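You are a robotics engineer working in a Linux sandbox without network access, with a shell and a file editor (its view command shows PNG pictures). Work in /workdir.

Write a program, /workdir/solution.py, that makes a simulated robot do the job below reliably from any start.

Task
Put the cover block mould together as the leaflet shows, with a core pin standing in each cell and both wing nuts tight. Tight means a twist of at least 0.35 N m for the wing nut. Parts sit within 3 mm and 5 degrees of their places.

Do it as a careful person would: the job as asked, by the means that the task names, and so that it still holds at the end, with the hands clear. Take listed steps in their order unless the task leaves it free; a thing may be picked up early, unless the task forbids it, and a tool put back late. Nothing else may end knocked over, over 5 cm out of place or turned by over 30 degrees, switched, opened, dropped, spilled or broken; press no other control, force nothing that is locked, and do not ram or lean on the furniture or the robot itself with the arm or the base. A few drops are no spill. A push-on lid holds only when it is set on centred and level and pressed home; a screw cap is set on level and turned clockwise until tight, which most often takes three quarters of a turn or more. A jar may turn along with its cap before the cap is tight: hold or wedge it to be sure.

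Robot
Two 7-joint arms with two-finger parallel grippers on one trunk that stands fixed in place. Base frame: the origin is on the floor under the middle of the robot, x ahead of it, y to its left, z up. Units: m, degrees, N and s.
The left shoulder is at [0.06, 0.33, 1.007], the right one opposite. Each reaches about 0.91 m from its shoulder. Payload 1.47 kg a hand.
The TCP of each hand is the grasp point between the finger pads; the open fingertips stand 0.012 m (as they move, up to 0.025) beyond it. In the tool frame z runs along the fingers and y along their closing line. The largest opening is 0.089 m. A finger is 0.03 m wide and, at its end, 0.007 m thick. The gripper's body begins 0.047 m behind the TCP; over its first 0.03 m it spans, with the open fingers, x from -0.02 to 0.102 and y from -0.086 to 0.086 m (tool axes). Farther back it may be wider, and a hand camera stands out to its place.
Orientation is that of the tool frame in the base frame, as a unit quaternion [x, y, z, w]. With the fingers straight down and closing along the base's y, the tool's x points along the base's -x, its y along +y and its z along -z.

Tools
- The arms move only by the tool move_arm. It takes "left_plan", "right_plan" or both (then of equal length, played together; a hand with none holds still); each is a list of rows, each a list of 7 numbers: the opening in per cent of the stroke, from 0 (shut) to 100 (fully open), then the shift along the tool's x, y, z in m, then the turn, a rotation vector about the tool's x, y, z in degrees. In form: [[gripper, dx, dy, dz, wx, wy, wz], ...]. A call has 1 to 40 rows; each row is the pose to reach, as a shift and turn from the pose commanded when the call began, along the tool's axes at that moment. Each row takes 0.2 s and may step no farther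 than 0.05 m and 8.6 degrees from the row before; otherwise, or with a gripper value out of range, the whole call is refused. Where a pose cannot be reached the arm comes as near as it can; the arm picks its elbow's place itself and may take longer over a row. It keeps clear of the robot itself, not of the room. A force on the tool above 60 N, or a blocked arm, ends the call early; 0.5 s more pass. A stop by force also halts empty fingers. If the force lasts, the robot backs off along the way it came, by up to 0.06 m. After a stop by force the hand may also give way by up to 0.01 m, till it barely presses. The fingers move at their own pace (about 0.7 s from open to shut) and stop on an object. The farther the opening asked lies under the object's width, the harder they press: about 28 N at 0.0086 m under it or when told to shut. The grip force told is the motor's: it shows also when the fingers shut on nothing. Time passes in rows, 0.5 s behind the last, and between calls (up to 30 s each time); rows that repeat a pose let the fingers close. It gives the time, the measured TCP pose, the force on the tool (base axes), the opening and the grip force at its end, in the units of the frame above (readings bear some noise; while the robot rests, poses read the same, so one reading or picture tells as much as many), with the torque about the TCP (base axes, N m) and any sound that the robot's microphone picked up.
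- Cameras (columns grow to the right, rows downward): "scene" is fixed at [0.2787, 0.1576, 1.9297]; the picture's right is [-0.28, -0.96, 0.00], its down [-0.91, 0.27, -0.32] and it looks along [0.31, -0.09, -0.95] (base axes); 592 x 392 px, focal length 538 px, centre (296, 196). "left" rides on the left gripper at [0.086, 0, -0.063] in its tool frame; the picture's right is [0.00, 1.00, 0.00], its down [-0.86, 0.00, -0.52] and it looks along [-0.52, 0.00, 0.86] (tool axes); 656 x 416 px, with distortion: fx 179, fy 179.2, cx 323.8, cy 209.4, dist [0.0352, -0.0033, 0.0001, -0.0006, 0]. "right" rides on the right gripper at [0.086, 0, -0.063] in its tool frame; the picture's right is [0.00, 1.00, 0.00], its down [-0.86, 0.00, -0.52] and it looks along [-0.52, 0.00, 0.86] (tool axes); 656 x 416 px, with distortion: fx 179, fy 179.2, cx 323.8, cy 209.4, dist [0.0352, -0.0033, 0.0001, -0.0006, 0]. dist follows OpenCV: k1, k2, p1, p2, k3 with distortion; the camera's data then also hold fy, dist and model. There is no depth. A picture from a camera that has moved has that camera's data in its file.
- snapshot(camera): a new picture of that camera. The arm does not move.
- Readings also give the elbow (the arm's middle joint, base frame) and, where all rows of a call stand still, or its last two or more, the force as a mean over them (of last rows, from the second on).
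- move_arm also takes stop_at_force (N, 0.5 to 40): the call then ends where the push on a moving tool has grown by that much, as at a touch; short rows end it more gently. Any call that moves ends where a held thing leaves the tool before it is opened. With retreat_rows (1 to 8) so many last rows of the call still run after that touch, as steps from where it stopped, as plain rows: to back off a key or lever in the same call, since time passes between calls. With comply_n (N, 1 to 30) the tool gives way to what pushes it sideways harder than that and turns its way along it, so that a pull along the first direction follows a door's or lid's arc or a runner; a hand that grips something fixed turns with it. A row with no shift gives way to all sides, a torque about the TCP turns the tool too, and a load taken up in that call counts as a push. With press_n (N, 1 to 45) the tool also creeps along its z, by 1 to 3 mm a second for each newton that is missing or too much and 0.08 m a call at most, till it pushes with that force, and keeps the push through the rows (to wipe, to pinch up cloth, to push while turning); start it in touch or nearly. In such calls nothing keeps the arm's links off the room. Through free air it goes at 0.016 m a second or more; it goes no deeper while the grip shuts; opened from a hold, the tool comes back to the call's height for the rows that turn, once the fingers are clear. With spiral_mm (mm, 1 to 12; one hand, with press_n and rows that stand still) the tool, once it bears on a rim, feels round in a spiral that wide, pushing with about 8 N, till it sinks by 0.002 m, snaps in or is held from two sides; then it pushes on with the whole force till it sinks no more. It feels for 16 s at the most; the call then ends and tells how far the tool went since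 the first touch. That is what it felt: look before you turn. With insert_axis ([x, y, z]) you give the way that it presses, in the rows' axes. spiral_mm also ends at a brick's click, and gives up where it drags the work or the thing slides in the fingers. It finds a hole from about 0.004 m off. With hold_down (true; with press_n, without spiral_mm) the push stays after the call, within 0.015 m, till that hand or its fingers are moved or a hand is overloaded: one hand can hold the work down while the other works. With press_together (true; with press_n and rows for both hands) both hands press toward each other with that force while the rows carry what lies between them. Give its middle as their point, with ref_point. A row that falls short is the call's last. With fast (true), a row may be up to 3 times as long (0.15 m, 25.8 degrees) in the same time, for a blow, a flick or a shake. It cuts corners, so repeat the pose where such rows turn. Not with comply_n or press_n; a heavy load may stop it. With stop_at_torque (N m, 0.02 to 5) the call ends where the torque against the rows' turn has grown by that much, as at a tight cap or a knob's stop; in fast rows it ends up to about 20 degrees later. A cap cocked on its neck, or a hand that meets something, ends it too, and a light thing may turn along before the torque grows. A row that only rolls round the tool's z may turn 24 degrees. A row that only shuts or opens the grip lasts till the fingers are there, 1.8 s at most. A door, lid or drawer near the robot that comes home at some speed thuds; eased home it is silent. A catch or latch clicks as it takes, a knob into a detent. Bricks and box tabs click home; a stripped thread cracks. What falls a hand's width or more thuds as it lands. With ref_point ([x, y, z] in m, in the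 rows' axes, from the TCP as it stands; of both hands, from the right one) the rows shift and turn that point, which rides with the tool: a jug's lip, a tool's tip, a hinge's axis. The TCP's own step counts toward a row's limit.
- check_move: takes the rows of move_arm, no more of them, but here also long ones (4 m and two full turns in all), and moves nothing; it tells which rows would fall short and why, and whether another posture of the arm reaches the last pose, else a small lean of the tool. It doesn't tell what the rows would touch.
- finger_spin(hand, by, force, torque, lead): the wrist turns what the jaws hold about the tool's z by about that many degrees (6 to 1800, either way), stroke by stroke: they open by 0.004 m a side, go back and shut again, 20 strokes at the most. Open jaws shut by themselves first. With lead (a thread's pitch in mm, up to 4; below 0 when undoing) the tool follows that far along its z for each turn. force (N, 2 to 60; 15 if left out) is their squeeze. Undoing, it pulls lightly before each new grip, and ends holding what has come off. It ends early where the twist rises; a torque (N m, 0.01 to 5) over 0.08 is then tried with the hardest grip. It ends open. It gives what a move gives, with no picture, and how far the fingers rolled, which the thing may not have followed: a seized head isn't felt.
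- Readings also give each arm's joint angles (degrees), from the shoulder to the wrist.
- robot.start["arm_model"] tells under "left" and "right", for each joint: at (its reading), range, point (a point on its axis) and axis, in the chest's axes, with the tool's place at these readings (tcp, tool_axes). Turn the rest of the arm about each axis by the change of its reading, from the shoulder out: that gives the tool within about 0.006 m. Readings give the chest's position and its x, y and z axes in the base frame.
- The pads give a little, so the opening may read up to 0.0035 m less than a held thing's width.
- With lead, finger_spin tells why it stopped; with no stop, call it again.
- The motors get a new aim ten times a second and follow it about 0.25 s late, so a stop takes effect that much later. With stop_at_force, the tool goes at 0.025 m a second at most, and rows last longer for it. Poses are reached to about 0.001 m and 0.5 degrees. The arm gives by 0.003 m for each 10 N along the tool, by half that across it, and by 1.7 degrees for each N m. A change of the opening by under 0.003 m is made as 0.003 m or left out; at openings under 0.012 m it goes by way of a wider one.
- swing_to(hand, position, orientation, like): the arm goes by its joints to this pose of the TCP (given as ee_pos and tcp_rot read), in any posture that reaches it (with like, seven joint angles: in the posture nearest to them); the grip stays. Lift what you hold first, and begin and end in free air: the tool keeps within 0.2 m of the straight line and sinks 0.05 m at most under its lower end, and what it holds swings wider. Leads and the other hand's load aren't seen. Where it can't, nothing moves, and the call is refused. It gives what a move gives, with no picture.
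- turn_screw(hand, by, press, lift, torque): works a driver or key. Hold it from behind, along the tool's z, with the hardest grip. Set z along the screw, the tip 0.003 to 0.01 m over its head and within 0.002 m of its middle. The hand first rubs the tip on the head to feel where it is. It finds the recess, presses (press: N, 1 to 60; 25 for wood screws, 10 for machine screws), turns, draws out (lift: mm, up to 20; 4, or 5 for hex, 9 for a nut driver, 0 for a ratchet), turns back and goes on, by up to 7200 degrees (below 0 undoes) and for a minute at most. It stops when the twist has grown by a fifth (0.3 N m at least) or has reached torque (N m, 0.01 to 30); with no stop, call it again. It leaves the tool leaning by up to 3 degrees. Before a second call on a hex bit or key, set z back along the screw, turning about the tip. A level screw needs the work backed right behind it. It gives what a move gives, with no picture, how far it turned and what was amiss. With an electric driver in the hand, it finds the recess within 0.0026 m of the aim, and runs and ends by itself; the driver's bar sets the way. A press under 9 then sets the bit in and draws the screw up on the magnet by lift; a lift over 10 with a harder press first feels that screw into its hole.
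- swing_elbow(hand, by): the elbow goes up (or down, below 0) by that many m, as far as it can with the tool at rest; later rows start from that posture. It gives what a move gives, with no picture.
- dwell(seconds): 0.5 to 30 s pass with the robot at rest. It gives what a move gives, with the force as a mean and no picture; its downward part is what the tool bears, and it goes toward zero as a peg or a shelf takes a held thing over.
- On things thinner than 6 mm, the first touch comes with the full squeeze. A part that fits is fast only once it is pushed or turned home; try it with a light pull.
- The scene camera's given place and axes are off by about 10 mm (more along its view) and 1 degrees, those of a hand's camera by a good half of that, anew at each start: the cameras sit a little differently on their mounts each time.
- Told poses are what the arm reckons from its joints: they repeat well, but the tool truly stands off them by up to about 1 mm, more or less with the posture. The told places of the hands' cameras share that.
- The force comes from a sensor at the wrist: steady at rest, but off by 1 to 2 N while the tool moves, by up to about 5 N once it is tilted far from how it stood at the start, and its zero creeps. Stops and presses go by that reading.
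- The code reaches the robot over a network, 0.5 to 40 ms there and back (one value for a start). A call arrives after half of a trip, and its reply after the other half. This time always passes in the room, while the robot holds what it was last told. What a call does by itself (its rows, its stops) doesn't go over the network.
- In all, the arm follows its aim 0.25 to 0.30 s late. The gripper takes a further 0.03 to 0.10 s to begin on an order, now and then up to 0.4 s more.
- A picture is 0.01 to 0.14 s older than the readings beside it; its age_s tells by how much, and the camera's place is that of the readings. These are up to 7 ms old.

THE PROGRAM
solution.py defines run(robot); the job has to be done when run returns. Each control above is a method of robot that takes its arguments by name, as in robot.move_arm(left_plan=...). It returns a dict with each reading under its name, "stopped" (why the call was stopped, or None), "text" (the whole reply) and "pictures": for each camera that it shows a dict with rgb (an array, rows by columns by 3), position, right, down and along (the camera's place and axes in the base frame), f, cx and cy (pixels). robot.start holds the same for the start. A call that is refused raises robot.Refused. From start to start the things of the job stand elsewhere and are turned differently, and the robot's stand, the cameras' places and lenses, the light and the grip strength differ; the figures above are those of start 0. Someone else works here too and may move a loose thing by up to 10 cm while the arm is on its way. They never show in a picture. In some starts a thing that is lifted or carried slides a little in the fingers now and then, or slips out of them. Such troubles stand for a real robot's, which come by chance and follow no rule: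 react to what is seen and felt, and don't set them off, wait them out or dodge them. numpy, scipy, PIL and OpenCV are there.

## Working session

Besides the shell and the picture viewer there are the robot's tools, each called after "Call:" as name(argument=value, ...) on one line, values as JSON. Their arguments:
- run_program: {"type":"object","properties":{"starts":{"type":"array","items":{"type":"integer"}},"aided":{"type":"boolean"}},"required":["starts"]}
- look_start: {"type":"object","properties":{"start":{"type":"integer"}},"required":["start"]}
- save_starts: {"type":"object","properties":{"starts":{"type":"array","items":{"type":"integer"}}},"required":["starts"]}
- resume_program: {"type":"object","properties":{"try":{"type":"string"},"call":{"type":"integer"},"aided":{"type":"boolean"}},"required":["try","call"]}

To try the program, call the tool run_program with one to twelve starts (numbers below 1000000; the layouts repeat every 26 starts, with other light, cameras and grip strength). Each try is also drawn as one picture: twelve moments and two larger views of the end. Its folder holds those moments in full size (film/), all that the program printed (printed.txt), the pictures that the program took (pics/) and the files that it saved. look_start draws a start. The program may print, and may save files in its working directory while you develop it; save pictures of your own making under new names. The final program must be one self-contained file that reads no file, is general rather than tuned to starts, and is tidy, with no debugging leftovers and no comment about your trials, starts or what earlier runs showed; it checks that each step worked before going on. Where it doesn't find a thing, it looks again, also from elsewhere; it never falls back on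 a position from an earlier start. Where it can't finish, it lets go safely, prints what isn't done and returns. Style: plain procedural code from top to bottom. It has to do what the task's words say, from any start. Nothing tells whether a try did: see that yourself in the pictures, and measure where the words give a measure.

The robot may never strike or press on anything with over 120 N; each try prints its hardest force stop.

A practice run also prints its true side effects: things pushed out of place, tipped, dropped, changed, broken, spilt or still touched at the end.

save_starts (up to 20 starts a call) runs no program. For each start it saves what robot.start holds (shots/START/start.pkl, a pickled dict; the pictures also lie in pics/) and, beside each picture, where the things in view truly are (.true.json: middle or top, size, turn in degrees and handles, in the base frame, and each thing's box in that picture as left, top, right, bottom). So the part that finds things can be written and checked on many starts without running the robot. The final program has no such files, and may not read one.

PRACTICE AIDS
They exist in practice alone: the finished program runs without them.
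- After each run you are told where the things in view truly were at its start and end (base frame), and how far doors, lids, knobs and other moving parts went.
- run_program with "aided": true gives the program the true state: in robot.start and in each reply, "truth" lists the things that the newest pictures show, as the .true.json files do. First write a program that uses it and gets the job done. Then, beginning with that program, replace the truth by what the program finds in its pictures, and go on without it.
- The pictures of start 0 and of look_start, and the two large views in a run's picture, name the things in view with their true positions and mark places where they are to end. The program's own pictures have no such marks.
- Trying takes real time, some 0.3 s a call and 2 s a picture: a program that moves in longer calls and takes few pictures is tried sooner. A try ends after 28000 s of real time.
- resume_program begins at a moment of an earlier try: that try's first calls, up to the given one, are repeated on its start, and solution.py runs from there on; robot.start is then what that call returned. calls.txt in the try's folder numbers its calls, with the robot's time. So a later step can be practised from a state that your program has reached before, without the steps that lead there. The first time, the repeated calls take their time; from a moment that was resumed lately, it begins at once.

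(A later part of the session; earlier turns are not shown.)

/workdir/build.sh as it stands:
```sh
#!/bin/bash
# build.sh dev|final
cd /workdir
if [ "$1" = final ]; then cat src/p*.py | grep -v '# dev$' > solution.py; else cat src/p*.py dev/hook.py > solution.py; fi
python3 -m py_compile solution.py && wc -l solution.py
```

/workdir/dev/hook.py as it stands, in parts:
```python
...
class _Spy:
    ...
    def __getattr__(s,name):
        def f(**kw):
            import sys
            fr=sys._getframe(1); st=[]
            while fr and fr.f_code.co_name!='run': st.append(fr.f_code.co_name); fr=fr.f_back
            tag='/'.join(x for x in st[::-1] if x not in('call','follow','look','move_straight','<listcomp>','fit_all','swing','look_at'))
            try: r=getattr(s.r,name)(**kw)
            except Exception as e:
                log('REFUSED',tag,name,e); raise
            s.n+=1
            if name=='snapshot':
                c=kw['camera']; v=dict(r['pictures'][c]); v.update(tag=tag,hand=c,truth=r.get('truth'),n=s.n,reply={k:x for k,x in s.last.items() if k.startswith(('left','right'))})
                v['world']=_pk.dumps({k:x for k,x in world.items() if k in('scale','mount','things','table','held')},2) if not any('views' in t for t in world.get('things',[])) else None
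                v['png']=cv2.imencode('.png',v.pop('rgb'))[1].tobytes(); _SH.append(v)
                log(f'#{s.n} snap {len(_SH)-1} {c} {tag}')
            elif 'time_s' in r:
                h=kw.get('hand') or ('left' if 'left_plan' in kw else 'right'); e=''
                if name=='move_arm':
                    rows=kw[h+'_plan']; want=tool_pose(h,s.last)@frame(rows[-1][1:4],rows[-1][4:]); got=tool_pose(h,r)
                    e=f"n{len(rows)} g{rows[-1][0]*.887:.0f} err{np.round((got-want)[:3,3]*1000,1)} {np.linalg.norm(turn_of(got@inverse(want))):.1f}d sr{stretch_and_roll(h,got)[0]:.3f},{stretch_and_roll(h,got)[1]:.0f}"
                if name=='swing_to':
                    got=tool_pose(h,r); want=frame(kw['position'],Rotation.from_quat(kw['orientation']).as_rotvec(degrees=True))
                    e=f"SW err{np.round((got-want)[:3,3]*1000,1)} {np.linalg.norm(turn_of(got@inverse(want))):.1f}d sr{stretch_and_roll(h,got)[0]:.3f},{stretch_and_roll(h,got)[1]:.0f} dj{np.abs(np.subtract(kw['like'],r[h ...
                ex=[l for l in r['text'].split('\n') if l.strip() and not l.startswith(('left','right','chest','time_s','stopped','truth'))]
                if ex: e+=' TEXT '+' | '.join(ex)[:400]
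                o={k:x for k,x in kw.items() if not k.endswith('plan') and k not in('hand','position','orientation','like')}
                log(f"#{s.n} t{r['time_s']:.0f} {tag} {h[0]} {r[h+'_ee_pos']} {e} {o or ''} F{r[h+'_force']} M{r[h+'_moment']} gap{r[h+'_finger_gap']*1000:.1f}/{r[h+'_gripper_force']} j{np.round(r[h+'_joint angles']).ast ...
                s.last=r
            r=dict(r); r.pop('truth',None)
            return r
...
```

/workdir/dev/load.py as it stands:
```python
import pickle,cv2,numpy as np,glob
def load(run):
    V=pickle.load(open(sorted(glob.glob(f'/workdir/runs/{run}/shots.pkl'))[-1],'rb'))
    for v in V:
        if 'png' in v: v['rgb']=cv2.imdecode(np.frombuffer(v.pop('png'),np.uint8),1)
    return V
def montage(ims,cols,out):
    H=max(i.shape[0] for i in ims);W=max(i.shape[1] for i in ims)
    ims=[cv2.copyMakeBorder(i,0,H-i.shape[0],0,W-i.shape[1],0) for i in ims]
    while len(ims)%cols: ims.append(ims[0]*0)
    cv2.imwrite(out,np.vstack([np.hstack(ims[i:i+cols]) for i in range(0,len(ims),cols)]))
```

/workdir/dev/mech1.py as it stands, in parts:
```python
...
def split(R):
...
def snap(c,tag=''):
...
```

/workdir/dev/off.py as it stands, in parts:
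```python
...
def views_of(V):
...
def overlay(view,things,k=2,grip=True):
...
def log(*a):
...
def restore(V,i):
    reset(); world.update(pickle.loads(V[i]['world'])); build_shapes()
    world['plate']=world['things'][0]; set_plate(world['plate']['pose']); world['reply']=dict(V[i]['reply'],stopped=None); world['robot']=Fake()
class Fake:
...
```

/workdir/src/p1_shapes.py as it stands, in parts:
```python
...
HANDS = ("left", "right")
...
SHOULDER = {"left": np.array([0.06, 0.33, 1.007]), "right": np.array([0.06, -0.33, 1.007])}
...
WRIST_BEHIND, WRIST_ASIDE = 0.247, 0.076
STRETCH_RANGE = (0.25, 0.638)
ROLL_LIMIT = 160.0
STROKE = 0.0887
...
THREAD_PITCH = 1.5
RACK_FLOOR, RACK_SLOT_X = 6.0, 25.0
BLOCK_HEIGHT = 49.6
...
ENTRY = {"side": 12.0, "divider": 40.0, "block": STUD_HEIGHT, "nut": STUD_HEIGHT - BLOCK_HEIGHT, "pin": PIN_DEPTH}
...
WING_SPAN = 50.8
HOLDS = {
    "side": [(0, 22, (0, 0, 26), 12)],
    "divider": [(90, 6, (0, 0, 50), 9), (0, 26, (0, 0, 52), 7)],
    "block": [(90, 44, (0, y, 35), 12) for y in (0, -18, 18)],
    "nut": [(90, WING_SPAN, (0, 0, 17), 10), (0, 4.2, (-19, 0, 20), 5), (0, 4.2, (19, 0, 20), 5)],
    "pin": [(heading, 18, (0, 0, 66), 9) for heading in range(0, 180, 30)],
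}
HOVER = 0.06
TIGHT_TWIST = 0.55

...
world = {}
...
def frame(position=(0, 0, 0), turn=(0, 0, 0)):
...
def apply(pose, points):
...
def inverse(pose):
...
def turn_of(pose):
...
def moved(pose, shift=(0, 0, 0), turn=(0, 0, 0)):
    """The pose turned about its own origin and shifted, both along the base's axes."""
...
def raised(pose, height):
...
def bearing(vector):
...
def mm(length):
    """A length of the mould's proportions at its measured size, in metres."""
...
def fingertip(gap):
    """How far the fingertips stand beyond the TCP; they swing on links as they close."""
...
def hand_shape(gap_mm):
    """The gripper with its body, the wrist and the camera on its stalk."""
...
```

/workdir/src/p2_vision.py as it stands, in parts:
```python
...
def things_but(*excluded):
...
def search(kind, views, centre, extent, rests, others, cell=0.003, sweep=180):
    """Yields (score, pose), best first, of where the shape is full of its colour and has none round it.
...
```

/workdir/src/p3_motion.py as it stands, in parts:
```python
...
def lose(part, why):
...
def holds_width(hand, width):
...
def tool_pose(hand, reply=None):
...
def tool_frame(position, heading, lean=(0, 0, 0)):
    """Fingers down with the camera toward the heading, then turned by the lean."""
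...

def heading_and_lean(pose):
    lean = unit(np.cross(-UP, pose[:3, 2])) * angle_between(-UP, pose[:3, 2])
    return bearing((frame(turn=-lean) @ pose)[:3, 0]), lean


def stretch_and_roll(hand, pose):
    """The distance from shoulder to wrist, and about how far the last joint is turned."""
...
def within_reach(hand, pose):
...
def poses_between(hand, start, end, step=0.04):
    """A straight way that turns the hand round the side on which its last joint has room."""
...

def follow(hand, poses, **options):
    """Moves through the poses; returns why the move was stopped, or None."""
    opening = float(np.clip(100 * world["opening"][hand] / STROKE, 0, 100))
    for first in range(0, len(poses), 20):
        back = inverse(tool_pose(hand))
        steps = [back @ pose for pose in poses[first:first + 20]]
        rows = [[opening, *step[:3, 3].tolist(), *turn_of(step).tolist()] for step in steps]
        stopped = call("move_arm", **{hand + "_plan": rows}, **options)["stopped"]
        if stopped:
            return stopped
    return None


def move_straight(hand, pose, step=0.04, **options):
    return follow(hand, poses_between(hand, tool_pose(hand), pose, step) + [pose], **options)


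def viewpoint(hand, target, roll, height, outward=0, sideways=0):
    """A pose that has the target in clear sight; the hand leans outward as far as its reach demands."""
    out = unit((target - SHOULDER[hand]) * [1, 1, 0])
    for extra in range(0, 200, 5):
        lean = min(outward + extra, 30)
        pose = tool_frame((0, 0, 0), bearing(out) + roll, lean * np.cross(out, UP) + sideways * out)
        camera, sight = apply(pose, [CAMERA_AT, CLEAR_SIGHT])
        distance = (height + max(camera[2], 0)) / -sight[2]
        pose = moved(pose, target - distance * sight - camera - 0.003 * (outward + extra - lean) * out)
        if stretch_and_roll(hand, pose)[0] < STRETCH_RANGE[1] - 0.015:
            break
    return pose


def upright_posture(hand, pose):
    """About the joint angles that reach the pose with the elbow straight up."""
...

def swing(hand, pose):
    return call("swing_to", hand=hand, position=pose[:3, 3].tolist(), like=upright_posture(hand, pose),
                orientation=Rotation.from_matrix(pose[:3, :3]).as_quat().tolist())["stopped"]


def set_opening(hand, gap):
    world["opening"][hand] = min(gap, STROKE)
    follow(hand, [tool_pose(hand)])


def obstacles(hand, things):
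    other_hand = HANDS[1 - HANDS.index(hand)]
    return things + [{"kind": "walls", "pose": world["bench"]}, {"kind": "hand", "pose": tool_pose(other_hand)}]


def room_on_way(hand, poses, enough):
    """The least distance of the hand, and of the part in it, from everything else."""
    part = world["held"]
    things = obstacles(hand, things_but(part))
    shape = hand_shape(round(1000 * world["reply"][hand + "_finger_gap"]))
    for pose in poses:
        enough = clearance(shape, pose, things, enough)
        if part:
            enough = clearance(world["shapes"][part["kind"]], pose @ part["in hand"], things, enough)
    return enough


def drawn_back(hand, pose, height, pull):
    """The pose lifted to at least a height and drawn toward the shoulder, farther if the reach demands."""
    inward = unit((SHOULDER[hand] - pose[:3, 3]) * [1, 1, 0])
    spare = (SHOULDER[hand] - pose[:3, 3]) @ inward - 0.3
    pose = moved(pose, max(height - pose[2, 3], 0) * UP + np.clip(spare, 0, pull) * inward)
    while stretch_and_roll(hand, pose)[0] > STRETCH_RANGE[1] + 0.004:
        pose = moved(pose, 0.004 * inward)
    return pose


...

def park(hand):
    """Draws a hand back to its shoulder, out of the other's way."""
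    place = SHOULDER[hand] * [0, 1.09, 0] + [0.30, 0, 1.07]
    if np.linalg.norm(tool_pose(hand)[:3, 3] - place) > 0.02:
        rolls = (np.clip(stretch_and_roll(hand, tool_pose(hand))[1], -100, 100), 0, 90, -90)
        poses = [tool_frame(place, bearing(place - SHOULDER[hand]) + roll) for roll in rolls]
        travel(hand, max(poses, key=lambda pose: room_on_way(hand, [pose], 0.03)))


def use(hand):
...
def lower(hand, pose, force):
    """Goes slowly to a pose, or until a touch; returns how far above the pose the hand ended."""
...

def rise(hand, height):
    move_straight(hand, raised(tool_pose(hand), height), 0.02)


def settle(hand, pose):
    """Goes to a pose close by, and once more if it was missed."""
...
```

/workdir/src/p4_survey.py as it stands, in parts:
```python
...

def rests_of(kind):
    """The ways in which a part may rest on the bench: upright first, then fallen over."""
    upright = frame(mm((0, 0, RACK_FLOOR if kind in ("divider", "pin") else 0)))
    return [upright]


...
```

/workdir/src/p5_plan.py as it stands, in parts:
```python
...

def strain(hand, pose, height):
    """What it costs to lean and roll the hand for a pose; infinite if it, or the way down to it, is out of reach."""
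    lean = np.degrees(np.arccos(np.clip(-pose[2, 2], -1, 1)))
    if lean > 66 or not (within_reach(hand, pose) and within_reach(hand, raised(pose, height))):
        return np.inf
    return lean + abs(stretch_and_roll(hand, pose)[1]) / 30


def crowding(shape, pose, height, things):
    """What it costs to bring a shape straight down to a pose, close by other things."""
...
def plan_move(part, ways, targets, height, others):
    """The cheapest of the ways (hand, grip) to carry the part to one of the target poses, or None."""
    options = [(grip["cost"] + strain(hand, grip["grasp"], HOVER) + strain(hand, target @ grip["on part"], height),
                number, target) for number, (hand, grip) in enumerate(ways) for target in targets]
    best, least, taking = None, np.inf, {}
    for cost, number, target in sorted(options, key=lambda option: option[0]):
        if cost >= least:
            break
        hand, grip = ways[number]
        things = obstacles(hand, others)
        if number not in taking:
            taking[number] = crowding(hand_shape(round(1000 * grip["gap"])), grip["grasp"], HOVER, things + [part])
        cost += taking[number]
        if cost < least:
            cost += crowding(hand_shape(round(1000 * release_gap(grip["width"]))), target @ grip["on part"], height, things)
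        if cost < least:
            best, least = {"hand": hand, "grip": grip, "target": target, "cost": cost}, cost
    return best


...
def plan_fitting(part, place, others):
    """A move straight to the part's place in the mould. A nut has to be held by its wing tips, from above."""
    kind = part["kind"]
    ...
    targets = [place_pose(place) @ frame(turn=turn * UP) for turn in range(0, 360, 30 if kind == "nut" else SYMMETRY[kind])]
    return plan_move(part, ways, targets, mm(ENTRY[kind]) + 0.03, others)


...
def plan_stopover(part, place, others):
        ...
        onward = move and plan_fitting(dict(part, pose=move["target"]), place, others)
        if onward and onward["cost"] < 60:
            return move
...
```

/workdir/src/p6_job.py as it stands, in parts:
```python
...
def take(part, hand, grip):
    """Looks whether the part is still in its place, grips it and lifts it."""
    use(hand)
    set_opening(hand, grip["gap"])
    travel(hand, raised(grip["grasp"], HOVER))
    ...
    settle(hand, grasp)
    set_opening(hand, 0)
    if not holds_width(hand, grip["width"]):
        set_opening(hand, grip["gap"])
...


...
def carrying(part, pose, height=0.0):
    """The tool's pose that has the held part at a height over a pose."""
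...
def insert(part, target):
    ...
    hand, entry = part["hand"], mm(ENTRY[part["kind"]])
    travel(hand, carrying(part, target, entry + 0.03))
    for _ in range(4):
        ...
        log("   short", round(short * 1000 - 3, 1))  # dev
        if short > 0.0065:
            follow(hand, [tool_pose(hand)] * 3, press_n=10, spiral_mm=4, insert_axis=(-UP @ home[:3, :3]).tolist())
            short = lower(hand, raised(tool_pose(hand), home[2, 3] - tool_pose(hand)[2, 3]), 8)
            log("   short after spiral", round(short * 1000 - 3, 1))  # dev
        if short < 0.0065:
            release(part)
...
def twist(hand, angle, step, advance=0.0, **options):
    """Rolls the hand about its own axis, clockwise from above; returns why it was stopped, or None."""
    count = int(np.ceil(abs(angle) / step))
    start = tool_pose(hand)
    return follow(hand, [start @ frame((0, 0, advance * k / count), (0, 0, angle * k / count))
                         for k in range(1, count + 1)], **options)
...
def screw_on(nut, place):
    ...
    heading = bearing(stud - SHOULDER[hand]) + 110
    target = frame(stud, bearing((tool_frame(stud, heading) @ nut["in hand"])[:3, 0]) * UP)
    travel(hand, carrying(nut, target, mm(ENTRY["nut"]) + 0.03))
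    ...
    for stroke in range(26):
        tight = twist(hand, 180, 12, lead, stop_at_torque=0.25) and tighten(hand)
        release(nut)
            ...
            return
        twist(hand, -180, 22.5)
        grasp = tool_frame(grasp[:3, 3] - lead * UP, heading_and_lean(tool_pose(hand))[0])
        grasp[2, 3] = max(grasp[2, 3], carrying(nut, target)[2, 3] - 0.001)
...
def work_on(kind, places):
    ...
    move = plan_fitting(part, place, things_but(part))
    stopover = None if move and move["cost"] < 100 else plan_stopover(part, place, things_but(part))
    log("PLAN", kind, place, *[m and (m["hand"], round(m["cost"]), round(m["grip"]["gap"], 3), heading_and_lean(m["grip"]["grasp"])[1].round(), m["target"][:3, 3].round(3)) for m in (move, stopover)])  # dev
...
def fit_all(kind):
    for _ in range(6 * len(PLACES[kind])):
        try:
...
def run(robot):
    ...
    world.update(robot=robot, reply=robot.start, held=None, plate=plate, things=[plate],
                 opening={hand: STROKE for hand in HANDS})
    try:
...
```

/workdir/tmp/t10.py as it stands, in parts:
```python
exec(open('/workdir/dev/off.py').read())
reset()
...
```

```bash
cd /workdir && python3 - <<'E'
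def sub(p,a,b,new):
    s=open(p).read(); i=s.index(a); j=s.index(b,i+1) if b else len(s)
    open(p,'w').write(s[:i]+new+s[j:])
def rep(p,a,b):
    s=open(p).read(); assert s.count(a)==1,(a,s.count(a)); open(p,'w').write(s.replace(a,b))
import inspect
open('dev/ed.py','w').write('''def sub(p,a,b,new):
    import glob; p=glob.glob(f'/workdir/src/p{p}_*.py')[0]
    s=open(p).read(); i=s.index(a); j=s.index(b,i+1) if b else len(s)
    open(p,'w').write(s[:i]+new+s[j:])
def rep(p,a,b):
    import glob; p=glob.glob(f'/workdir/src/p{p}_*.py')[0] if isinstance(p,int) else p
    s=open(p).read(); assert s.count(a)==1,(a,s.count(a)); open(p,'w').write(s.replace(a,b))
def fn(name,new):
    "replace (or with new='' delete) a top-level function"
    import glob,re
    for p in glob.glob('/workdir/src/p*.py'):
        s=open(p).read(); m=re.search(r'^def '+name+r'\\(.*?(?=\\n\\n\\n|\\Z)',s,re.S|re.M)
        if m:
            tail=s[m.end():]
            if not new.strip(): open(p,'w').write((s[:m.start()]+tail.lstrip('\\n')).rstrip('\\n')+'\\n'); return
            open(p,'w').write(s[:m.start()]+new.strip('\\n')+(tail or '\\n')); return
    raise KeyError(name)
''')
E
cat > tmp/e.py <<'E'
exec(open('/workdir/dev/ed.py').read())
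rep(1,'''HOVER = 0.06
''','''# How a part may lie when it has fallen over, and from what tilt it drops back onto its foot.
FALLEN = {"side": [(90, 0, 0), (-90, 0, 0)], "divider": [(0, 90, 0)], "pin": [(0, 85, 0)],
          "block": [(0, 90, 0), (59, 0, 0), (180, 0, 0)], "nut": [(108, 0, 0)]}
SELF_RIGHTING = {"block": [(0, 25, 0), (25, 0, 0)], "nut": [(25, 0, 0)]}
HOVER = 0.06
OVER_MOULD = 0.095
''')
rep(1,'STRETCH_RANGE = (0.25, 0.638)','STRETCH_RANGE = (0.25, 0.644)')
rep(1,'RACK_FLOOR, RACK_SLOT_X = 6.0, 25.0','RACK_FLOOR, RACK_SLOT_X, RACK_HOLE_PITCH, RACK_HOLE_DEPTH = 6.0, 25.0, 50.0, 22.0')
rep(3,'STRETCH_RANGE[1] - 0.015','STRETCH_RANGE[1] - 0.02')
rep(3,'STRETCH_RANGE[1] + 0.004:','STRETCH_RANGE[1]:')
rep(3,'pose = moved(pose, 0.004 * inward)','pose = moved(pose, 0.002 * inward)')
fn('call','''
def call(control, hand, aim, arguments):
    """Moves a hand and keeps track of the part in it; returns why the move was stopped, or None."""
    world["reply"] = getattr(world["robot"], control)(**arguments)
    stopped, part = world["reply"]["stopped"], world["held"]
    world["aim"][hand] = tool_pose(hand) if stopped or "press_n" in arguments else aim
    if part:
        part["pose"] = tool_pose(part["hand"]) @ part["in hand"]
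        if "left the tool" in (stopped or "") or not holds_width(part["hand"], part["width"]):
            world["held"] = None
            lose(part, "slipped out of the fingers")
    return stopped
''')
fn('follow','''
def follow(hand, poses, **options):
    opening = float(np.clip(100 * world["opening"][hand] / STROKE, 0, 100))
    for first in range(0, len(poses), 30):
        batch = poses[first:first + 30]
        steps = [inverse(world["aim"][hand]) @ pose for pose in batch]
        rows = [[opening, *step[:3, 3].tolist(), *turn_of(step).tolist()] for step in steps]
        stopped = call("move_arm", hand, batch[-1], {hand + "_plan": rows, **options})
        if stopped:
            return stopped
    return None
''')
fn('move_straight','''
def move_straight(hand, pose, step=0.015, **options):
    return follow(hand, poses_between(hand, world["aim"][hand], pose, step) + 2 * [pose], **options)
''')
fn('swing','''
def swing(hand, pose):
    orientation = Rotation.from_matrix(pose[:3, :3]).as_quat().tolist()
    return call("swing_to", hand, pose, {"hand": hand, "position": pose[:3, 3].tolist(),
                                         "orientation": orientation, "like": upright_posture(hand, pose)})
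''')
rep(3,'follow(hand, [tool_pose(hand)])','follow(hand, [world["aim"][hand]])')
fn('obstacles','''
def other_hand(hand):
    return HANDS[1 - HANDS.index(hand)]


def parked(hand, roll=0):
    place = SHOULDER[hand] * [0, 1.09, 0] + [0.30, 0, 1.07]
    return tool_frame(place, bearing(place - SHOULDER[hand]) + roll)


def obstacles(things, idle_hand):
    return things + [{"kind": "walls", "pose": world["bench"]}, {"kind": "hand", "pose": idle_hand}]
''')
rep(3,'things = obstacles(hand, things_but(part))','things = obstacles(things_but(part), tool_pose(other_hand(hand)))')
fn('travel','''
def clear_way(hand, end):
    """The legs of the lowest way to a pose that keeps clear of everything known."""
    start = world["aim"][hand]
    low, high = sorted((start[2, 3], end[2, 3]))
    heights = [low] + [min(high + lift, world["bench"][2, 3] + 0.42) for lift in (0, 0.03, 0.06, 0.1, 0.16, 0.26)]
    for wanted in (0.025, 0.012):
        needed = room_on_way(hand, [start, end], wanted) - 0.002
        for pull, height in sorted(product((0, 0.05, 0.12, 0.22), heights), key=sum):
            corners = [start, drawn_back(hand, start, height, pull), drawn_back(hand, end, height, pull), end]
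            legs = [poses_between(hand, a, b, 0.015) for a, b in zip(corners, corners[1:]) if not np.allclose(a, b)]
            if all(room_on_way(hand, [pose], wanted) >= needed for leg in legs for pose in leg):
                return legs
    raise RuntimeError(f"the {hand} hand has no clear way")


def travel(hand, end):
    for leg in clear_way(hand, drawn_back(hand, end, 0, 0)):
        for stage in np.array_split(leg, len(leg) // 13 + 1):
            if swing(hand, stage[-1]):
                raise RuntimeError(f"the {hand} hand was stopped on its way")
''')
fn('park','''
def park(hand):
    """Draws a hand back to its shoulder, out of the other's way."""
    if np.linalg.norm((tool_pose(hand) - parked(hand))[:3, 3]) > 0.02:
        rolls = (np.clip(stretch_and_roll(hand, tool_pose(hand))[1], -100, 100), 0, 90, -90)
        travel(hand, max((parked(hand, roll) for roll in rolls), key=lambda pose: room_on_way(hand, [pose], 0.03)))
''')
fn('use','')
fn('settle','')
fn('rise','''
def rise(hand, height):
    move_straight(hand, drawn_back(hand, raised(world["aim"][hand], height), 0, 0))
''')
rep(4,'    use(hand)\n','    park(other_hand(hand))\n')
fn('rests_of','''
def resting(kind, turn):
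    """The pose of a part that is turned like this and touches the ground under the origin."""
    shape, pose = world["shapes"][kind], frame(turn=turn)
    return moved(pose, -np.append(apply(pose, shape["middle"])[:2], apply(pose, shape["corners"])[:, 2].min()))


def rests_of(kind):
    """The ways in which a part may rest on the bench: as it was laid out, then fallen over."""
    racked = [frame(mm((0, 0, RACK_FLOOR)))] if kind in ("divider", "pin") else []
    standing = [] if kind == "pin" else [np.eye(4)]
    return racked + standing + [resting(kind, turn) for turn in FALLEN[kind]]
''')
fn('grips','''
def lowest_point(grasp, gap):
    """How high the hand's lowest corner is over the bench."""
    return apply(grasp, hand_shape(round(1000 * gap))["corners"])[:, 2].min() - world["bench"][2, 3]


def off_the_bench(grasp, width, point, beyond):
    """The grasp with the pads slid up until they clear the bench, or None if they then miss the point held."""
    too_low = max(min((point[2] - world["bench"][2, 3]) / 4, 0.003) - lowest_point(grasp, width), 0)
    aside = np.clip(2 * too_low * grasp[2, 0], -0.011, 0.011)
    back = max(too_low - aside * grasp[2, 0], 0) / -grasp[2, 2]
    return grasp @ frame((aside, 0, -back)) if back < beyond + 0.001 else None


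def grips(part):
    """Yields the ways to take a part, each with the tool's pose on the bench and in the part's frame.

    A grip may be askew: the closing pads then turn the part square to them, about the point held.
    """
    for number, (heading, width, point, beyond) in enumerate(HOLDS[part["kind"]]):
        self_squaring = part["kind"] in ("side", "block", "nut") and width != WING_SPAN
        skews = [(0, 0, 0)] + self_squaring * [(0, 0, -20), (0, 0, 20), (-10, 0, 0), (10, 0, 0)]
        for flip, pitch, skew in product((0, 180), np.arange(-180, 180, 7.5), skews):
            square = tool_frame(mm(point), heading + flip)
            pitched = frame(turn=(0, pitch, 0)) @ frame((0, 0, mm(beyond) - fingertip(mm(width))))
            ideal = part["pose"] @ square @ frame(turn=skew) @ pitched
            if abs(ideal[2, 1]) > 0.3 or lean_of(ideal) > LEAN_LIMIT:
                continue
            squared = ideal @ inverse(square @ pitched)
            grasp = off_the_bench(ideal, mm(width), apply(part["pose"], mm(point)), mm(beyond))
            for slack in () if grasp is None else (0.010, 0.005):
                yield {"grasp": grasp, "squared": squared, "on part": inverse(squared) @ grasp, "width": mm(width),
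                       "gap": min(mm(width) + 2 * slack + 0.0007 * np.abs(skew).max(), STROKE),
                       "straight": number == 0 and pitch == 0,
                       "cost": 50 * any(skew) + 1500 * np.linalg.norm(grasp - ideal)
                       + 25 * (number > 0 and part["kind"] != "pin")}
''')
fn('strain','''
def strain(hand, pose, height):
    """What it costs to lean, roll and stretch for a pose; infinite if the way down to it is out of reach."""
    above = raised(pose, height)
    if lean_of(pose) > LEAN_LIMIT or not (within_reach(hand, pose) and within_reach(hand, above)):
        return np.inf
    stretch, roll = stretch_and_roll(hand, above)
    return lean_of(pose) + abs(roll) / 30 + 20 * stretch + 800 * max(stretch - 0.63, 0)
''')
rep(3,'def heading_and_lean','''def lean_of(pose):
    return np.degrees(np.arccos(np.clip(-pose[2, 2], -1, 1)))


def heading_and_lean''')
rep(1,'ROLL_LIMIT = 160.0','ROLL_LIMIT, LEAN_LIMIT = 160.0, 62.0')
rep(5,'things = obstacles(hand, others)','things = obstacles(others, parked(other_hand(hand)))')
rep(5,'mm(ENTRY[kind]) + 0.03, others)','mm(ENTRY[kind]) + 0.015, others)')
rep(5,'onward["cost"] < 60','onward["cost"] < 90')
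s=open('/workdir/src/p6_job.py').read()
s=s.replace('    use(hand)\n','    park(other_hand(hand))\n').replace('settle(','move_straight(').replace('move["cost"] < 100','move["cost"] < 130')
s=s.replace('travel(hand, carrying(part, target, entry + 0.03))','travel(hand, carrying(part, target, world["plate"]["pose"][2, 3] + OVER_MOULD - target[2, 3]))')
s=s.replace('[tool_pose(hand)] * 3','[world["aim"][hand]] * 3').replace('    start = tool_pose(hand)\n','    start = world["aim"][hand]\n')
s=s.replace('''        if short > 0.0065:
''','''        if short > 0.0065:
            short = lower(hand, home, 16)
            log("   short again", round(short * 1000 - 3, 1))  # dev
        if short > 0.0065:
''')
s=s.replace('''    move_straight(hand, grasp)
    set_opening(hand, 0)
    if not holds_width(hand, grip''','''    set_opening(hand, 0)
    if not holds_width(hand, grip''')
s=s.replace('twist(hand, 180, 12,','twist(hand, 179.9, 12,').replace('twist(hand, -180, 22.5)','twist(hand, -179.9, 22.5)').replace('heading_and_lean(tool_pose(hand))[0])','heading)')
s=s.replace('''opening={hand: STROKE for hand in HANDS})''','''opening={hand: STROKE for hand in HANDS}, aim={hand: tool_pose(hand, robot.start) for hand in HANDS})''')
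open('/workdir/src/p6_job.py','w').write(s)
rep('/workdir/dev/hook.py',"want=tool_pose(h,s.last)@","want=world['aim'][h]@")
rep('/workdir/dev/off.py',"world['robot']=Fake()","world['robot']=Fake(); world['aim']={h:tool_pose(h) for h in HANDS}")
E
python3 tmp/e.py && sed -i 's/for _ in range(6 \* len(PLACES\[kind\])):/for _ in range(3 * len(PLACES[kind])):/' src/p6_job.py && ./build.sh dev
```

```text
1378 solution.py
```

Call:
run_program(starts=[0,1], aided=true)

```text
start 0: the program ran to its end; ended at 608 s after 383 calls; force stops 0; side effects: none; picture: runs/015_start0/film.png
truly, at the start (base frame, m): mould side middle [0.647, 0.254, 0.757], turned -13.0 degrees; divider plate middle [0.595, -0.158, 0.772], turned -86.0 degrees; end block middle [0.756, 0.151, 0.761], turned -119.0 degrees; mould side middle [0.674, 0.443, 0.757], turned -160.0 degrees; divider plate middle [0.598, -0.204, 0.772], turned -86.0 degrees; end block middle [0.471, -0.251, 0.761], turned -62.0 degrees; core pin middle [0.695, -0.148, 0.779], turned -86.0 degrees; core pin middle [0.698, -0.194, 0.779], turned -86.0 degrees; core pin middle [0.701, -0.24, 0.779], turned -86.0 degrees; wing nut middle [0.489, 0.383, 0.75], turned 13.0 degrees; wing nut middle [0.761, -0.158, 0.75], turned 61.0 degrees
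truly, at the end (base frame, m): mould side middle [0.607, 0.065, 0.772], turned -86.0 degrees; divider plate middle [0.638, 0.093, 0.781], turned -86.0 degrees; end block middle [0.634, 0.162, 0.776], turned -86.0 degrees; mould side middle [0.673, 0.07, 0.772], turned 94.0 degrees; divider plate middle [0.642, 0.042, 0.781], turned -86.0 degrees; end block middle [0.647, -0.028, 0.776], turned -86.0 degrees; core pin middle [0.695, -0.148, 0.779], turned -86.0 degrees; core pin middle [0.698, -0.194, 0.779], turned -86.0 degrees; core pin middle [0.701, -0.24, 0.779], turned -86.0 degrees; wing nut middle [0.633, 0.162, 0.811], turned 113.0 degrees; wing nut middle [0.761, -0.158, 0.75], turned 61.0 degrees
Setback: a nut did not stay on its stud
Setback: a nut is no longer where it was
Setback: a nut is no longer where it was
Setback: a nut is no longer where it was
Setback: a nut is no longer where it was
Setback: a nut is no longer where it was
Stopped: too many setbacks with the nuts
Not fitted: 2 x nut, 3 x pin

start 1: the program ran to its end; ended at 747 s after 458 calls; force stops 0; side effects: none; picture: runs/015_start1/film.png
truly, at the start (base frame, m): mould side middle [0.585, 0.212, 0.757], turned 15.0 degrees; divider plate middle [0.589, -0.196, 0.773], turned -86.0 degrees; end block middle [0.466, 0.362, 0.762], turned 133.0 degrees; mould side middle [0.726, 0.312, 0.757], turned 19.0 degrees; divider plate middle [0.592, -0.245, 0.773], turned -86.0 degrees; end block middle [0.482, 0.075, 0.762], turned -67.0 degrees; core pin middle [0.688, -0.186, 0.781], turned -86.0 degrees; core pin middle [0.692, -0.234, 0.781], turned -86.0 degrees; core pin middle [0.695, -0.282, 0.781], turned -86.0 degrees; wing nut middle [0.646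, 0.396, 0.75], turned -155.0 degrees; wing nut middle [0.806, -0.093, 0.75], turned -151.0 degrees
truly, at the end (base frame, m): mould side middle [0.599, 0.025, 0.773], turned -86.0 degrees; divider plate middle [0.633, 0.055, 0.783], turned -86.0 degrees; end block middle [0.628, 0.128, 0.778], turned 94.0 degrees; mould side middle [0.67, 0.03, 0.773], turned 94.0 degrees; divider plate middle [0.637, 0.001, 0.783], turned -86.0 degrees; end block middle [0.642, -0.072, 0.778], turned -87.0 degrees; core pin middle [0.631, 0.082, 0.779], turned 3.0 degrees; core pin middle [0.634, 0.028, 0.779], turned -43.0 degrees; core pin middle [0.638, -0.026, 0.779], turned -8.0 degrees; wing nut middle [0.628, 0.128, 0.814], turned 22.0 degrees; wing nut middle [0.641, -0.072, 0.814], turned -18.0 degrees
The mould is put together.
```

```bash
cd /workdir; cat > dev/lg.sh <<'E'
#!/bin/bash
# lg.sh run [width] : non-call lines, one line per PLAN
grep -E "^[^#]|TEXT|snap.*(take|aim|set_down|work_on$|closely)" /workdir/runs/$1/log.txt | grep -v "^   found" | sed -E 's/^#[0-9]+ snap ([0-9]+) .*/[\1]/; s/recognise [a-z]+ /r /; s/<[^>]*>//; s/np.float64|array//g; s/in hand change/ih/; s/ +/ /g; s/\[ /[/g; s/\. ?\]/]/g; s/^#([0-9]+) .*TEXT(.{60}).*/#\1\2/; s/(\.[0-9]{2})[0-9] /\1 /g; s/0\./\./g' | tr '\n' ' ' | sed 's/PLAN/\nPLAN/g; s/PRINT/\n  PRINT/g; s/  */ /g' | cut -c1-${2:-420}; echo
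E
dev/lg.sh 015_start1; dev/lg.sh 015_start0 | tail -n +8 | head -4; grep "screw_on" runs/015_start0/log.txt | sed 's/work_on\/screw_on//; s/ j\[[^]]*\]//; s/ sr[0-9.]*,/ /' | cut -c1-190 | tail -8
```

```text
calibrated .82 .97 
PLAN side (0, 36, 0, 180) ('left', 29, (.041), ([-., -., 0]), ([.669, .029, .754])) None [23] r .99 .95 [24] r .98 .89 ih [1. . -0] [. -. -.2] plate .80 [-.2 .2 0] [. . -.02] short -.3 [25] r .98 .99 sits [-.3 .3 .2] [-.2 -.4 .1] SITS True 
PLAN side (0, -36, 0, 0) ('left', 23, (.041), ([-., -., 0]), ([.599, .025, .754])) None [26] r .99 .96 [27] r .91 1.0 ih [.2 -. .2] [-. -.2 -0] plate .91 [. -.2 0] [. . .11] short -.3 [28] r .97 .91 sits [.6 . -.1] [.2 -.3 .2] SITS True 
PLAN divider (-28.0, 0, 0, 0) ('right', 23, (.026), ([-., -., 0]), ([.632, .054, .754])) None [29] r .77 .75 [30] r .21 .98 plate .95 [.7 .1 0] [. . .03] short .3 [31] r .66 .66 sits [-.1 -.1 .6] [.5 .2 -.2] SITS True 
PLAN divider (28.0, 0, 0, 0) ('right', 23, (.026), ([-., -., 0]), ([.636, -. , .754])) None [32] r .89 .69 [33] r .13 .97 plate .93 [.7 .4 0] [. . .04] short .1 [34] r .6 .72 sits [.7 -.1 -0] [.3 -. -.3] SITS True 
PLAN block (-103.0, 0, 0, 0) ('left', 25, (.063), ([-., -., 0]), ([.627, .127, .754])) None [35] r .98 1.0 [36] r 1.0 1.0 ih [.3 .3 .3] [.1 -. -0] plate .90 [.6 -.4 0] [. . -.03] short .1 [37] r .97 1.0 sits [-.5 -.5 -.3] [.2 .5 .2] SITS True 
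PLAN block (103.0, 0, 0, 0) ('right', 29, (.063), ([-., -., 0]), ([.64 , -.073, .754])) None [38] r .88 1.0 [39] r 1.0 1.0 ih [. .3 -.2] [.1 -.1 0] plate .89 [.8 .3 0] [. . .04] short .3 [40] r .97 1.0 sits [-.4 1.6 .4] [.2 -.1 -.2] SITS True 
PLAN nut (-103.0, 0, 49.6, 0) ('left', 24, (.069), ([-., ., 0]), ([.627, .127, .802])) None [41] r .84 .99 [42] r .52 .90 ih [-. -.1 -1.3] [-. -2.6 0] plate .85 [-.3 -.4 0] [. . .02] nut short .3 tight after 14 2.835 [43] r .92 .20 SITS False 
PLAN nut (103.0, 0, 49.6, 0) None ('right', 103, (.024), ([7., -13., 0]), ([.522, -.1 , .738])) [44] r .86 .95 [45] r .82 .74 ih [2. -.1 -1.7] [. .1 -0] 
PLAN nut (103.0, 0, 49.6, 0) ('right', 22, (.069), ([-., ., 0]), ([.64 , -.073, .802])) None [46] r .79 .92 [47] r .62 .81 ih [.5 .2 -1] [. -2.8 -0] plate .89 [.3 .5 0] [. . .02] nut short .7 tight after 15 2.561 [48] r .83 .12 SITS False 
PLAN pin (-56.0, 0, -12.0, 0) ('right', 60, (.037), ([-., -., 0]), ([.63 , .081, .742])) None [49] r .72 .80 [50] r .91 .5 ih [.3 -.1 .6] [. .9 0] plate .82 [.1 .9 0] [. . -.05] short -.7 [51] r 1.0 .76 sits [-.7 -. .3] [-. -. 0] SITS True 
PLAN pin (0, 0, -12.0, 0) ('right', 58, (.037), ([-., -., 0]), ([.634, .027, .742])) None [52] r .8 .81 [53] r .83 .5 ih [.2 -.1 1.1] [. .1 -0] plate .89 [.3 .4 0] [. . -.01] short -.6 [54] r .95 .77 sits [-.5 -.5 .1] [-.3 .3 -0] SITS True 
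PLAN pin (56.0, 0, -12.0, 0) ('right', 56, (.037), ([-., -., 0]), ([.637, -.027, .742])) None [55] r .95 .8 [56] r 1.0 .5 ih [.7 -. .6] [. 1.2 0] plate .91 [.1 .3 0] [. . .05] short -.8 [57] r .97 .75 sits [-.2 -. .2] [.1 .3 0] SITS True 
 PRINT The mould is put together. cpu 39.761 

PLAN nut (-103.0, 0, 49.6, 0) ('left', 21, (.067), ([-., ., 0]), ([.633, .163, .799])) None [41] r .77 .82 [42] r .55 .65 ih [.1 .1 -.6] [. -1. -0] plate .81 [-.2 .4 0] [. . .05] nut short -3.2 
 PRINT Setback: a nut did not stay on its stud [43] [44] [45] 
PLAN nut (-103.0, 0, 49.6, 0) None ('right', 48, (.067), ([-3., -7., 0]), ([.523, .019, .738])) [56] r .78 .0 
 PRINT Setback: a nut is no longer where it was [57] [58] [59] 
#270 t444 /tighten/twist l [0.6327, 0.1633, 0.8287] n1 g0 err[ 0.   0.  -0.1] 0.4d -19  F[0.3, 0.2, 0.4] M[-0.03, 0.01, 0.06] gap20.1/28.1
#271 t444 /tighten/twist l [0.6327, 0.1633, 0.8287] n1 g0 err[ 0.  -0.  -0.1] 0.1d -22  F[0.1, 0.6, 0.3] M[-0.05, 0.02, 0.08] gap20.1/27.9
#272 t445 /tighten/twist l [0.6327, 0.1633, 0.8287] n1 g0 err[ 0.  -0.  -0.1] 0.3d -25  F[0.1, -0.1, 0.2] M[-0.03, 0.04, 0.11] gap20.1/28.1
#273 t446 /release/set_opening l [0.6326, 0.1633, 0.8287] n1 g59 err[-0.1  0.  -0.1] 0.2d -25  F[0.3, 0.0, 0.3] M[0.0, 0.03, 0.0] gap58.3/0.1
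#274 t449 /twist l [0.633, 0.1638, 0.829] n8 g59 err[0.3 0.5 0.2] 0.4d 154  F[0.2, 0.2, -0.1] M[-0.03, 0.01, -0.01] gap58.3/0.1
#275 t451  l [0.6333, 0.1635, 0.8283] n8 g59 err[0.3 0.3 0.2] 0.2d 110  F[0.1, 0.1, 0.1] M[-0.02, 0.0, 0.0] gap58.3/0.0
#276 t452 /set_opening l [0.6328, 0.1634, 0.828] n1 g0 err[-0.2  0.2 -0.1] 0.3d 110  F[0.2, 0.0, 0.0] M[-0.01, 0.06, 0.0] gap20.1/27.9
#277 t453 /release/set_opening l [0.6328, 0.1634, 0.8279] n1 g59 err[-0.2  0.2 -0.2] 0.2d 110  F[-0.1, 0.1, 0.1] M[-0.02, -0.02, 0.0] gap58.3/0.0
```

View /workdir/runs/015_start1/film.png

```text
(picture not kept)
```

```bash
cd /workdir && cat > dev/nut.sh <<'E'
#!/bin/bash
grep "screw_on\|turn_down\|tighten" /workdir/runs/$1/log.txt | grep -v snap | sed -E 's/ t[0-9]+ [^ ]*\/([a-z_]+) [lr] / \1 /; s/ j\[[^]]*\]//; s/ sr[0-9.]*,/ /; s/err\[[^]]*\] [0-9.]+d//; s/\{[^}]*\}//; s/STOP stopped in (row [0-9]+).*/STOP \1/; s/,//g; s/0\./\./g; s/ n[0-9]+ g[0-9]+//; s/  */ /g'
E
chmod +x dev/nut.sh; dev/nut.sh 015_start0 | grep -v "gap5[0-9]\|SW" | head -34; echo; dev/nut.sh 015_start1 | grep "twist" | grep -v "gap6[0-9]\|SW" | sed -n '11,21p;32,50p'
```

```text
#202 aim [.633 .1628 .8543] 110 F[-.2 .2 -.2] M[-.03 -.03 .0] gap46.8/27.7
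#204 aim [.633 .1625 .8449] 110 F[.1 -.1 -.5] M[.01 .01 .0] gap46.8/28.1
#205 lower [.6329 .1634 .8357] 110 F[.4 .2 .4] M[.01 .05 .01] gap46.8/27.9 STOP row 5 (left hand): the force on the tool changed by as much as was asked; the commanded p
#206 twist [.6326 .1628 .8347] -70 F[-.8 .7 -2.4] M[-.02 -.21 .02] gap46.8/27.7
#210 set_opening [.6328 .1628 .8354] 110 F[.4 -.3 .1] M[.02 .01 .0] gap46.8/27.9
#211 twist [.6327 .1639 .8347] -70 F[.2 2.0 .1] M[-.01 -.01 .02] gap46.8/28.3
#215 set_opening [.6329 .1637 .8349] 110 F[-.4 .2 2.6] M[.0 .02 .0] gap46.8/28.0
#216 twist [.6327 .1631 .8341] -70 F[-.2 .4 .1] M[-.02 .0 .0] gap46.8/27.8
#220 set_opening [.6329 .1628 .8339] 110 F[.5 .3 .0] M[-.04 .04 .0] gap46.8/27.7
#221 twist [.6326 .1636 .8329] -70 F[.0 2.3 .2] M[-.07 .0 .02] gap46.8/28.4
#225 set_opening [.6328 .1628 .8333] 110 F[.4 .2 .2] M[-.02 .05 .0] gap46.8/27.6
#226 twist [.6327 .1635 .8323] -70 F[-.4 2.1 .0] M[.06 -.07 -.03] gap46.8/27.9
#230 set_opening [.6328 .1635 .832] 110 F[.0 .0 .2] M[.0 -.02 .0] gap46.8/28.3
#231 twist [.6328 .1631 .8311] -70 F[-.1 -.1 .0] M[.02 .05 -.02] gap46.8/27.9
#235 set_opening [.633 .1631 .8318] 110 F[.3 .1 .3] M[-.03 .04 .0] gap46.8/27.8
#236 twist [.6326 .1634 .8308] -70 F[.1 .6 .2] M[-.02 .0 -.01] gap46.8/27.3
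#240 set_opening [.6328 .1629 .8311] 110 F[.0 .0 .2] M[.01 -.01 .0] gap46.8/27.0
#241 twist [.6327 .1635 .8303] -70 F[-.2 .1 .0] M[.0 .05 .01] gap46.8/27.7
#245 set_opening [.6329 .1633 .8305] 110 F[.3 .3 .5] M[-.05 .02 .0] gap46.8/27.5
#246 twist [.6327 .1634 .8297] -70 F[.0 -.2 .1] M[.04 .03 -.02] gap46.8/28.1
#250 set_opening [.633 .1629 .8298] 110 F[.3 -.1 .0] M[-.01 .0 .0] gap46.8/27.7
#251 twist [.6327 .1635 .8288] -70 F[-.5 .1 .3] M[.02 .01 -.03] gap46.8/27.5
#255 set_opening [.6327 .1635 .8288] 110 F[.2 .0 .2] M[-.02 .05 .0] gap46.8/27.8
#256 twist [.6327 .1634 .8284] 22 F[.2 .5 .2] M[-.07 -.04 -.25] gap46.8/27.7 STOP row 9 (left hand): the torque grew by the amount asked; the commanded pose is now the mea
#257 twist [.6327 .1634 .8284] 20 F[-.3 .1 .4] M[.01 -.04 .34] gap46.8/27.4
#258 twist [.6327 .1634 .8284] 17 F[-.2 -.3 .1] M[.04 -.03 .32] gap46.8/27.3
#259 twist [.6328 .1634 .8284] 14 F[.2 -.3 .3] M[-.02 -.01 .3] gap46.8/27.6
#260 twist [.6327 .1634 .8283] 11 F[.3 -.1 .4] M[-.02 .03 .2] gap46.8/27.1
#261 twist [.6327 .1634 .8283] 8 F[.1 .3 .3] M[-.03 .0 .15] gap46.8/26.8
#262 twist [.6326 .1634 .8283] 5 F[.2 -.1 .4] M[.03 .04 .07] gap46.5/25.6
#263 twist [.6326 .1634 .8283] 2 F[.1 .2 .4] M[-.02 .0 .0] gap45.9/24.1
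#264 twist [.6326 .1634 .8284] -1 F[.0 .3 .6] M[-.02 -.01 -.05] gap45.3/22.5
#265 twist [.6326 .1634 .8284] -4 F[.2 .0 .4] M[.02 .01 -.14] gap44.3/25.9
#266 twist [.6327 .1633 .8286] -7 F[.0 .3 .6] M[.0 -.02 -.18] gap43.7/23.6

#256 twist [.6278 .1267 .8354] -70 F[3.8 -.4 .2] M[-.02 .05 .04] gap49.1/27.8
#261 twist [.6276 .1264 .8346] -70 F[3.7 -.7 .7] M[.03 .04 .03] gap49.1/28.4
#266 twist [.6277 .1265 .8342] -69 F[3.7 -.5 .5] M[.01 .07 .04] gap49.1/28.0
#271 twist [.6279 .1262 .8334] -33 F[1.7 -.2 -.2] M[.07 -.27 -.11] gap49.1/27.5 STOP row 14 (left hand): the torque grew by the amount asked; the commanded pose is now the me
#272 twist [.6279 .1262 .8334] -35 F[.6 .5 1.3] M[-.36 .61 .25] gap49.1/27.6
#273 twist [.6279 .1262 .8333] -38 F[-1.4 .1 .9] M[.11 -.21 .32] gap49.1/27.9
#274 twist [.6279 .1262 .8333] -41 F[-1.9 .0 1.0] M[.04 -.24 .19] gap49.1/27.8
#275 twist [.6279 .1262 .8333] -43 F[-.1 .3 1.6] M[-.28 .65 .33] gap49.1/27.9
#276 twist [.6278 .1262 .8333] -46 F[1.9 -.3 .1] M[-.13 .11 .65] gap49.1/27.5
#277 twist [.6278 .1261 .8333] -49 F[.1 .3 1.7] M[-.19 .72 .57] gap49.1/28.7
#318 twist [.6407 -.0722 .8421] -69 F[-5.7 -1.2 -1.6] M[.8 -.55 .04] gap49.1/27.5
#373 twist [.6409 -.0719 .8351] -70 F[1.1 -.2 .0] M[.04 .21 -.01] gap49.1/27.2
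#378 twist [.6411 -.0722 .8342] -70 F[.8 -.6 .0] M[.08 .15 .01] gap49.1/27.1
#383 twist [.6408 -.0719 .8338] -70 F[1.9 .1 .0] M[-.05 .39 -.03] gap49.1/27.7
#388 twist [.6408 -.072 .8336] 68 F[1.4 -.1 -.2] M[.21 -.47 -.31] gap49.1/27.8 STOP row 5 (right hand): the torque grew by the amount asked; the commanded pose is now the me
#389 twist [.6408 -.072 .8335] 66 F[1.0 .1 -.3] M[.04 -.62 .16] gap49.1/28.1
#390 twist [.6408 -.072 .8334] 64 F[2.6 .1 -.2] M[.1 -.17 .25] gap49.1/28.7
#391 twist [.6408 -.072 .8334] 60 F[.4 -1.3 2.1] M[-.03 .63 .53] gap49.1/28.0
#392 twist [.6408 -.072 .8333] 58 F[-1.4 -1.5 2.2] M[-.03 .04 .55] gap49.1/27.9
#393 twist [.6408 -.072 .8333] 55 F[.0 -.4 -.1] M[-.05 -.74 .32] gap49.1/28.0
#394 twist [.6409 -.0723 .8334] 52 F[3.1 -.3 .0] M[.21 .55 .53] gap49.1/28.2
#395 twist [.6409 -.0723 .8334] 49 F[-.8 -.8 .7] M[-.16 -.32 .58] gap49.1/28.1
#396 twist [.6409 -.0722 .8333] 46 F[-.1 -1.4 1.6] M[.11 .48 .77] gap49.1/27.9
```

```bash
cd /workdir && dev/nut.sh 015_start1 | grep -A3 -B1 "lower" | cut -c1-110; grep -E "take/set_opening.* g0 " runs/015_start[01]/log.txt | grep "gap4[69]" | cut -c1-100; cat > dev/ov.py <<'E'
# ov.py out cols k crop(x0,y0,x1,y1|-) run:idx[:0 no overlay] ...
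exec(open('/workdir/dev/off.py').read())
out,cols,k,crop=sys.argv[1:5]; k=float(k); ims=[]; C={}
for a in sys.argv[5:]:
    run,i,*no=a.split(':'); i=int(i)
    if run not in C: C[run]=load(run)
    V=C[run]; restore(V,i); w=views_of([V[i]])[0]
    im=overlay(w,[] if no else things_but(),k,False)
    if crop!='-':
        x0,y0,x1,y1=[int(int(c)*k) for c in crop.split(',')]; im=im[y0:y1,x0:x1].copy()
    cv2.putText(im,a,(3,14),0,.5,(0,255,255)); ims.append(im)
montage(ims,int(cols),out)
E
python3 dev/ov.py tmp/a.png 3 2.5 250,90,420,260 015_start1:30 015_start1:30:0 015_start1:42 015_start1:42:0 015_start1:43 015_start1:50
```

```text
#204 aim [.6271 .1254 .8487] 111 F[-.3 -.1 -.5] M[.01 -.05 .0] gap49.1/28.0
#205 lower [.6278 .1254 .8425] 111 F[-.5 .2 .2] M[-.02 -.07 .0] gap49.1/27.2 STOP row 4 (left hand): the force
#206 twist [.6274 .1262 .8413] -69 F[-1.7 2.6 .1] M[.07 -1.01 -.03] gap49.1/28.4
#207 set_opening [.6274 .1258 .8414] -69 F[-.2 .2 .1] M[-.03 -.05 .0] gap62.1/.2
#208 twist [.6276 .1265 .8416] 111 F[-.1 .2 .1] M[-.02 -.02 -.01] gap62.1/.0
--
#316 aim [.6423 -.0742 .8493] 111 F[.6 -.4 -.5] M[.04 .1 .01] gap49.1/27.7
#317 lower [.6426 -.0739 .8436] 111 F[.6 -.6 .3] M[.08 .1 .0] gap49.1/27.9 STOP row 5 (right hand): the force 
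#318 twist [.6407 -.0722 .8421] -69 F[-5.7 -1.2 -1.6] M[.8 -.55 .04] gap49.1/27.5
#319 set_opening [.6407 -.0722 .8422] -69 F[.7 -.4 -.1] M[.04 .11 .01] gap62.1/.1
#320 twist [.6427 -.0737 .8426] 111 F[.7 -.3 -.4] M[.05 .11 .0] gap62.1/.1
runs/015_start0/log.txt:#198 t322 work_on/take/set_opening l [0.4885, 0.3837, 0.7678] n1 g0 err[ 0.1
runs/015_start1/log.txt:#198 t302 work_on/take/set_opening l [0.6456, 0.3944, 0.7678] n1 g0 err[ 0.3
runs/015_start1/log.txt:#309 t497 work_on/take/set_opening r [0.5221, -0.1006, 0.7682] n1 g0 err[-0.
```

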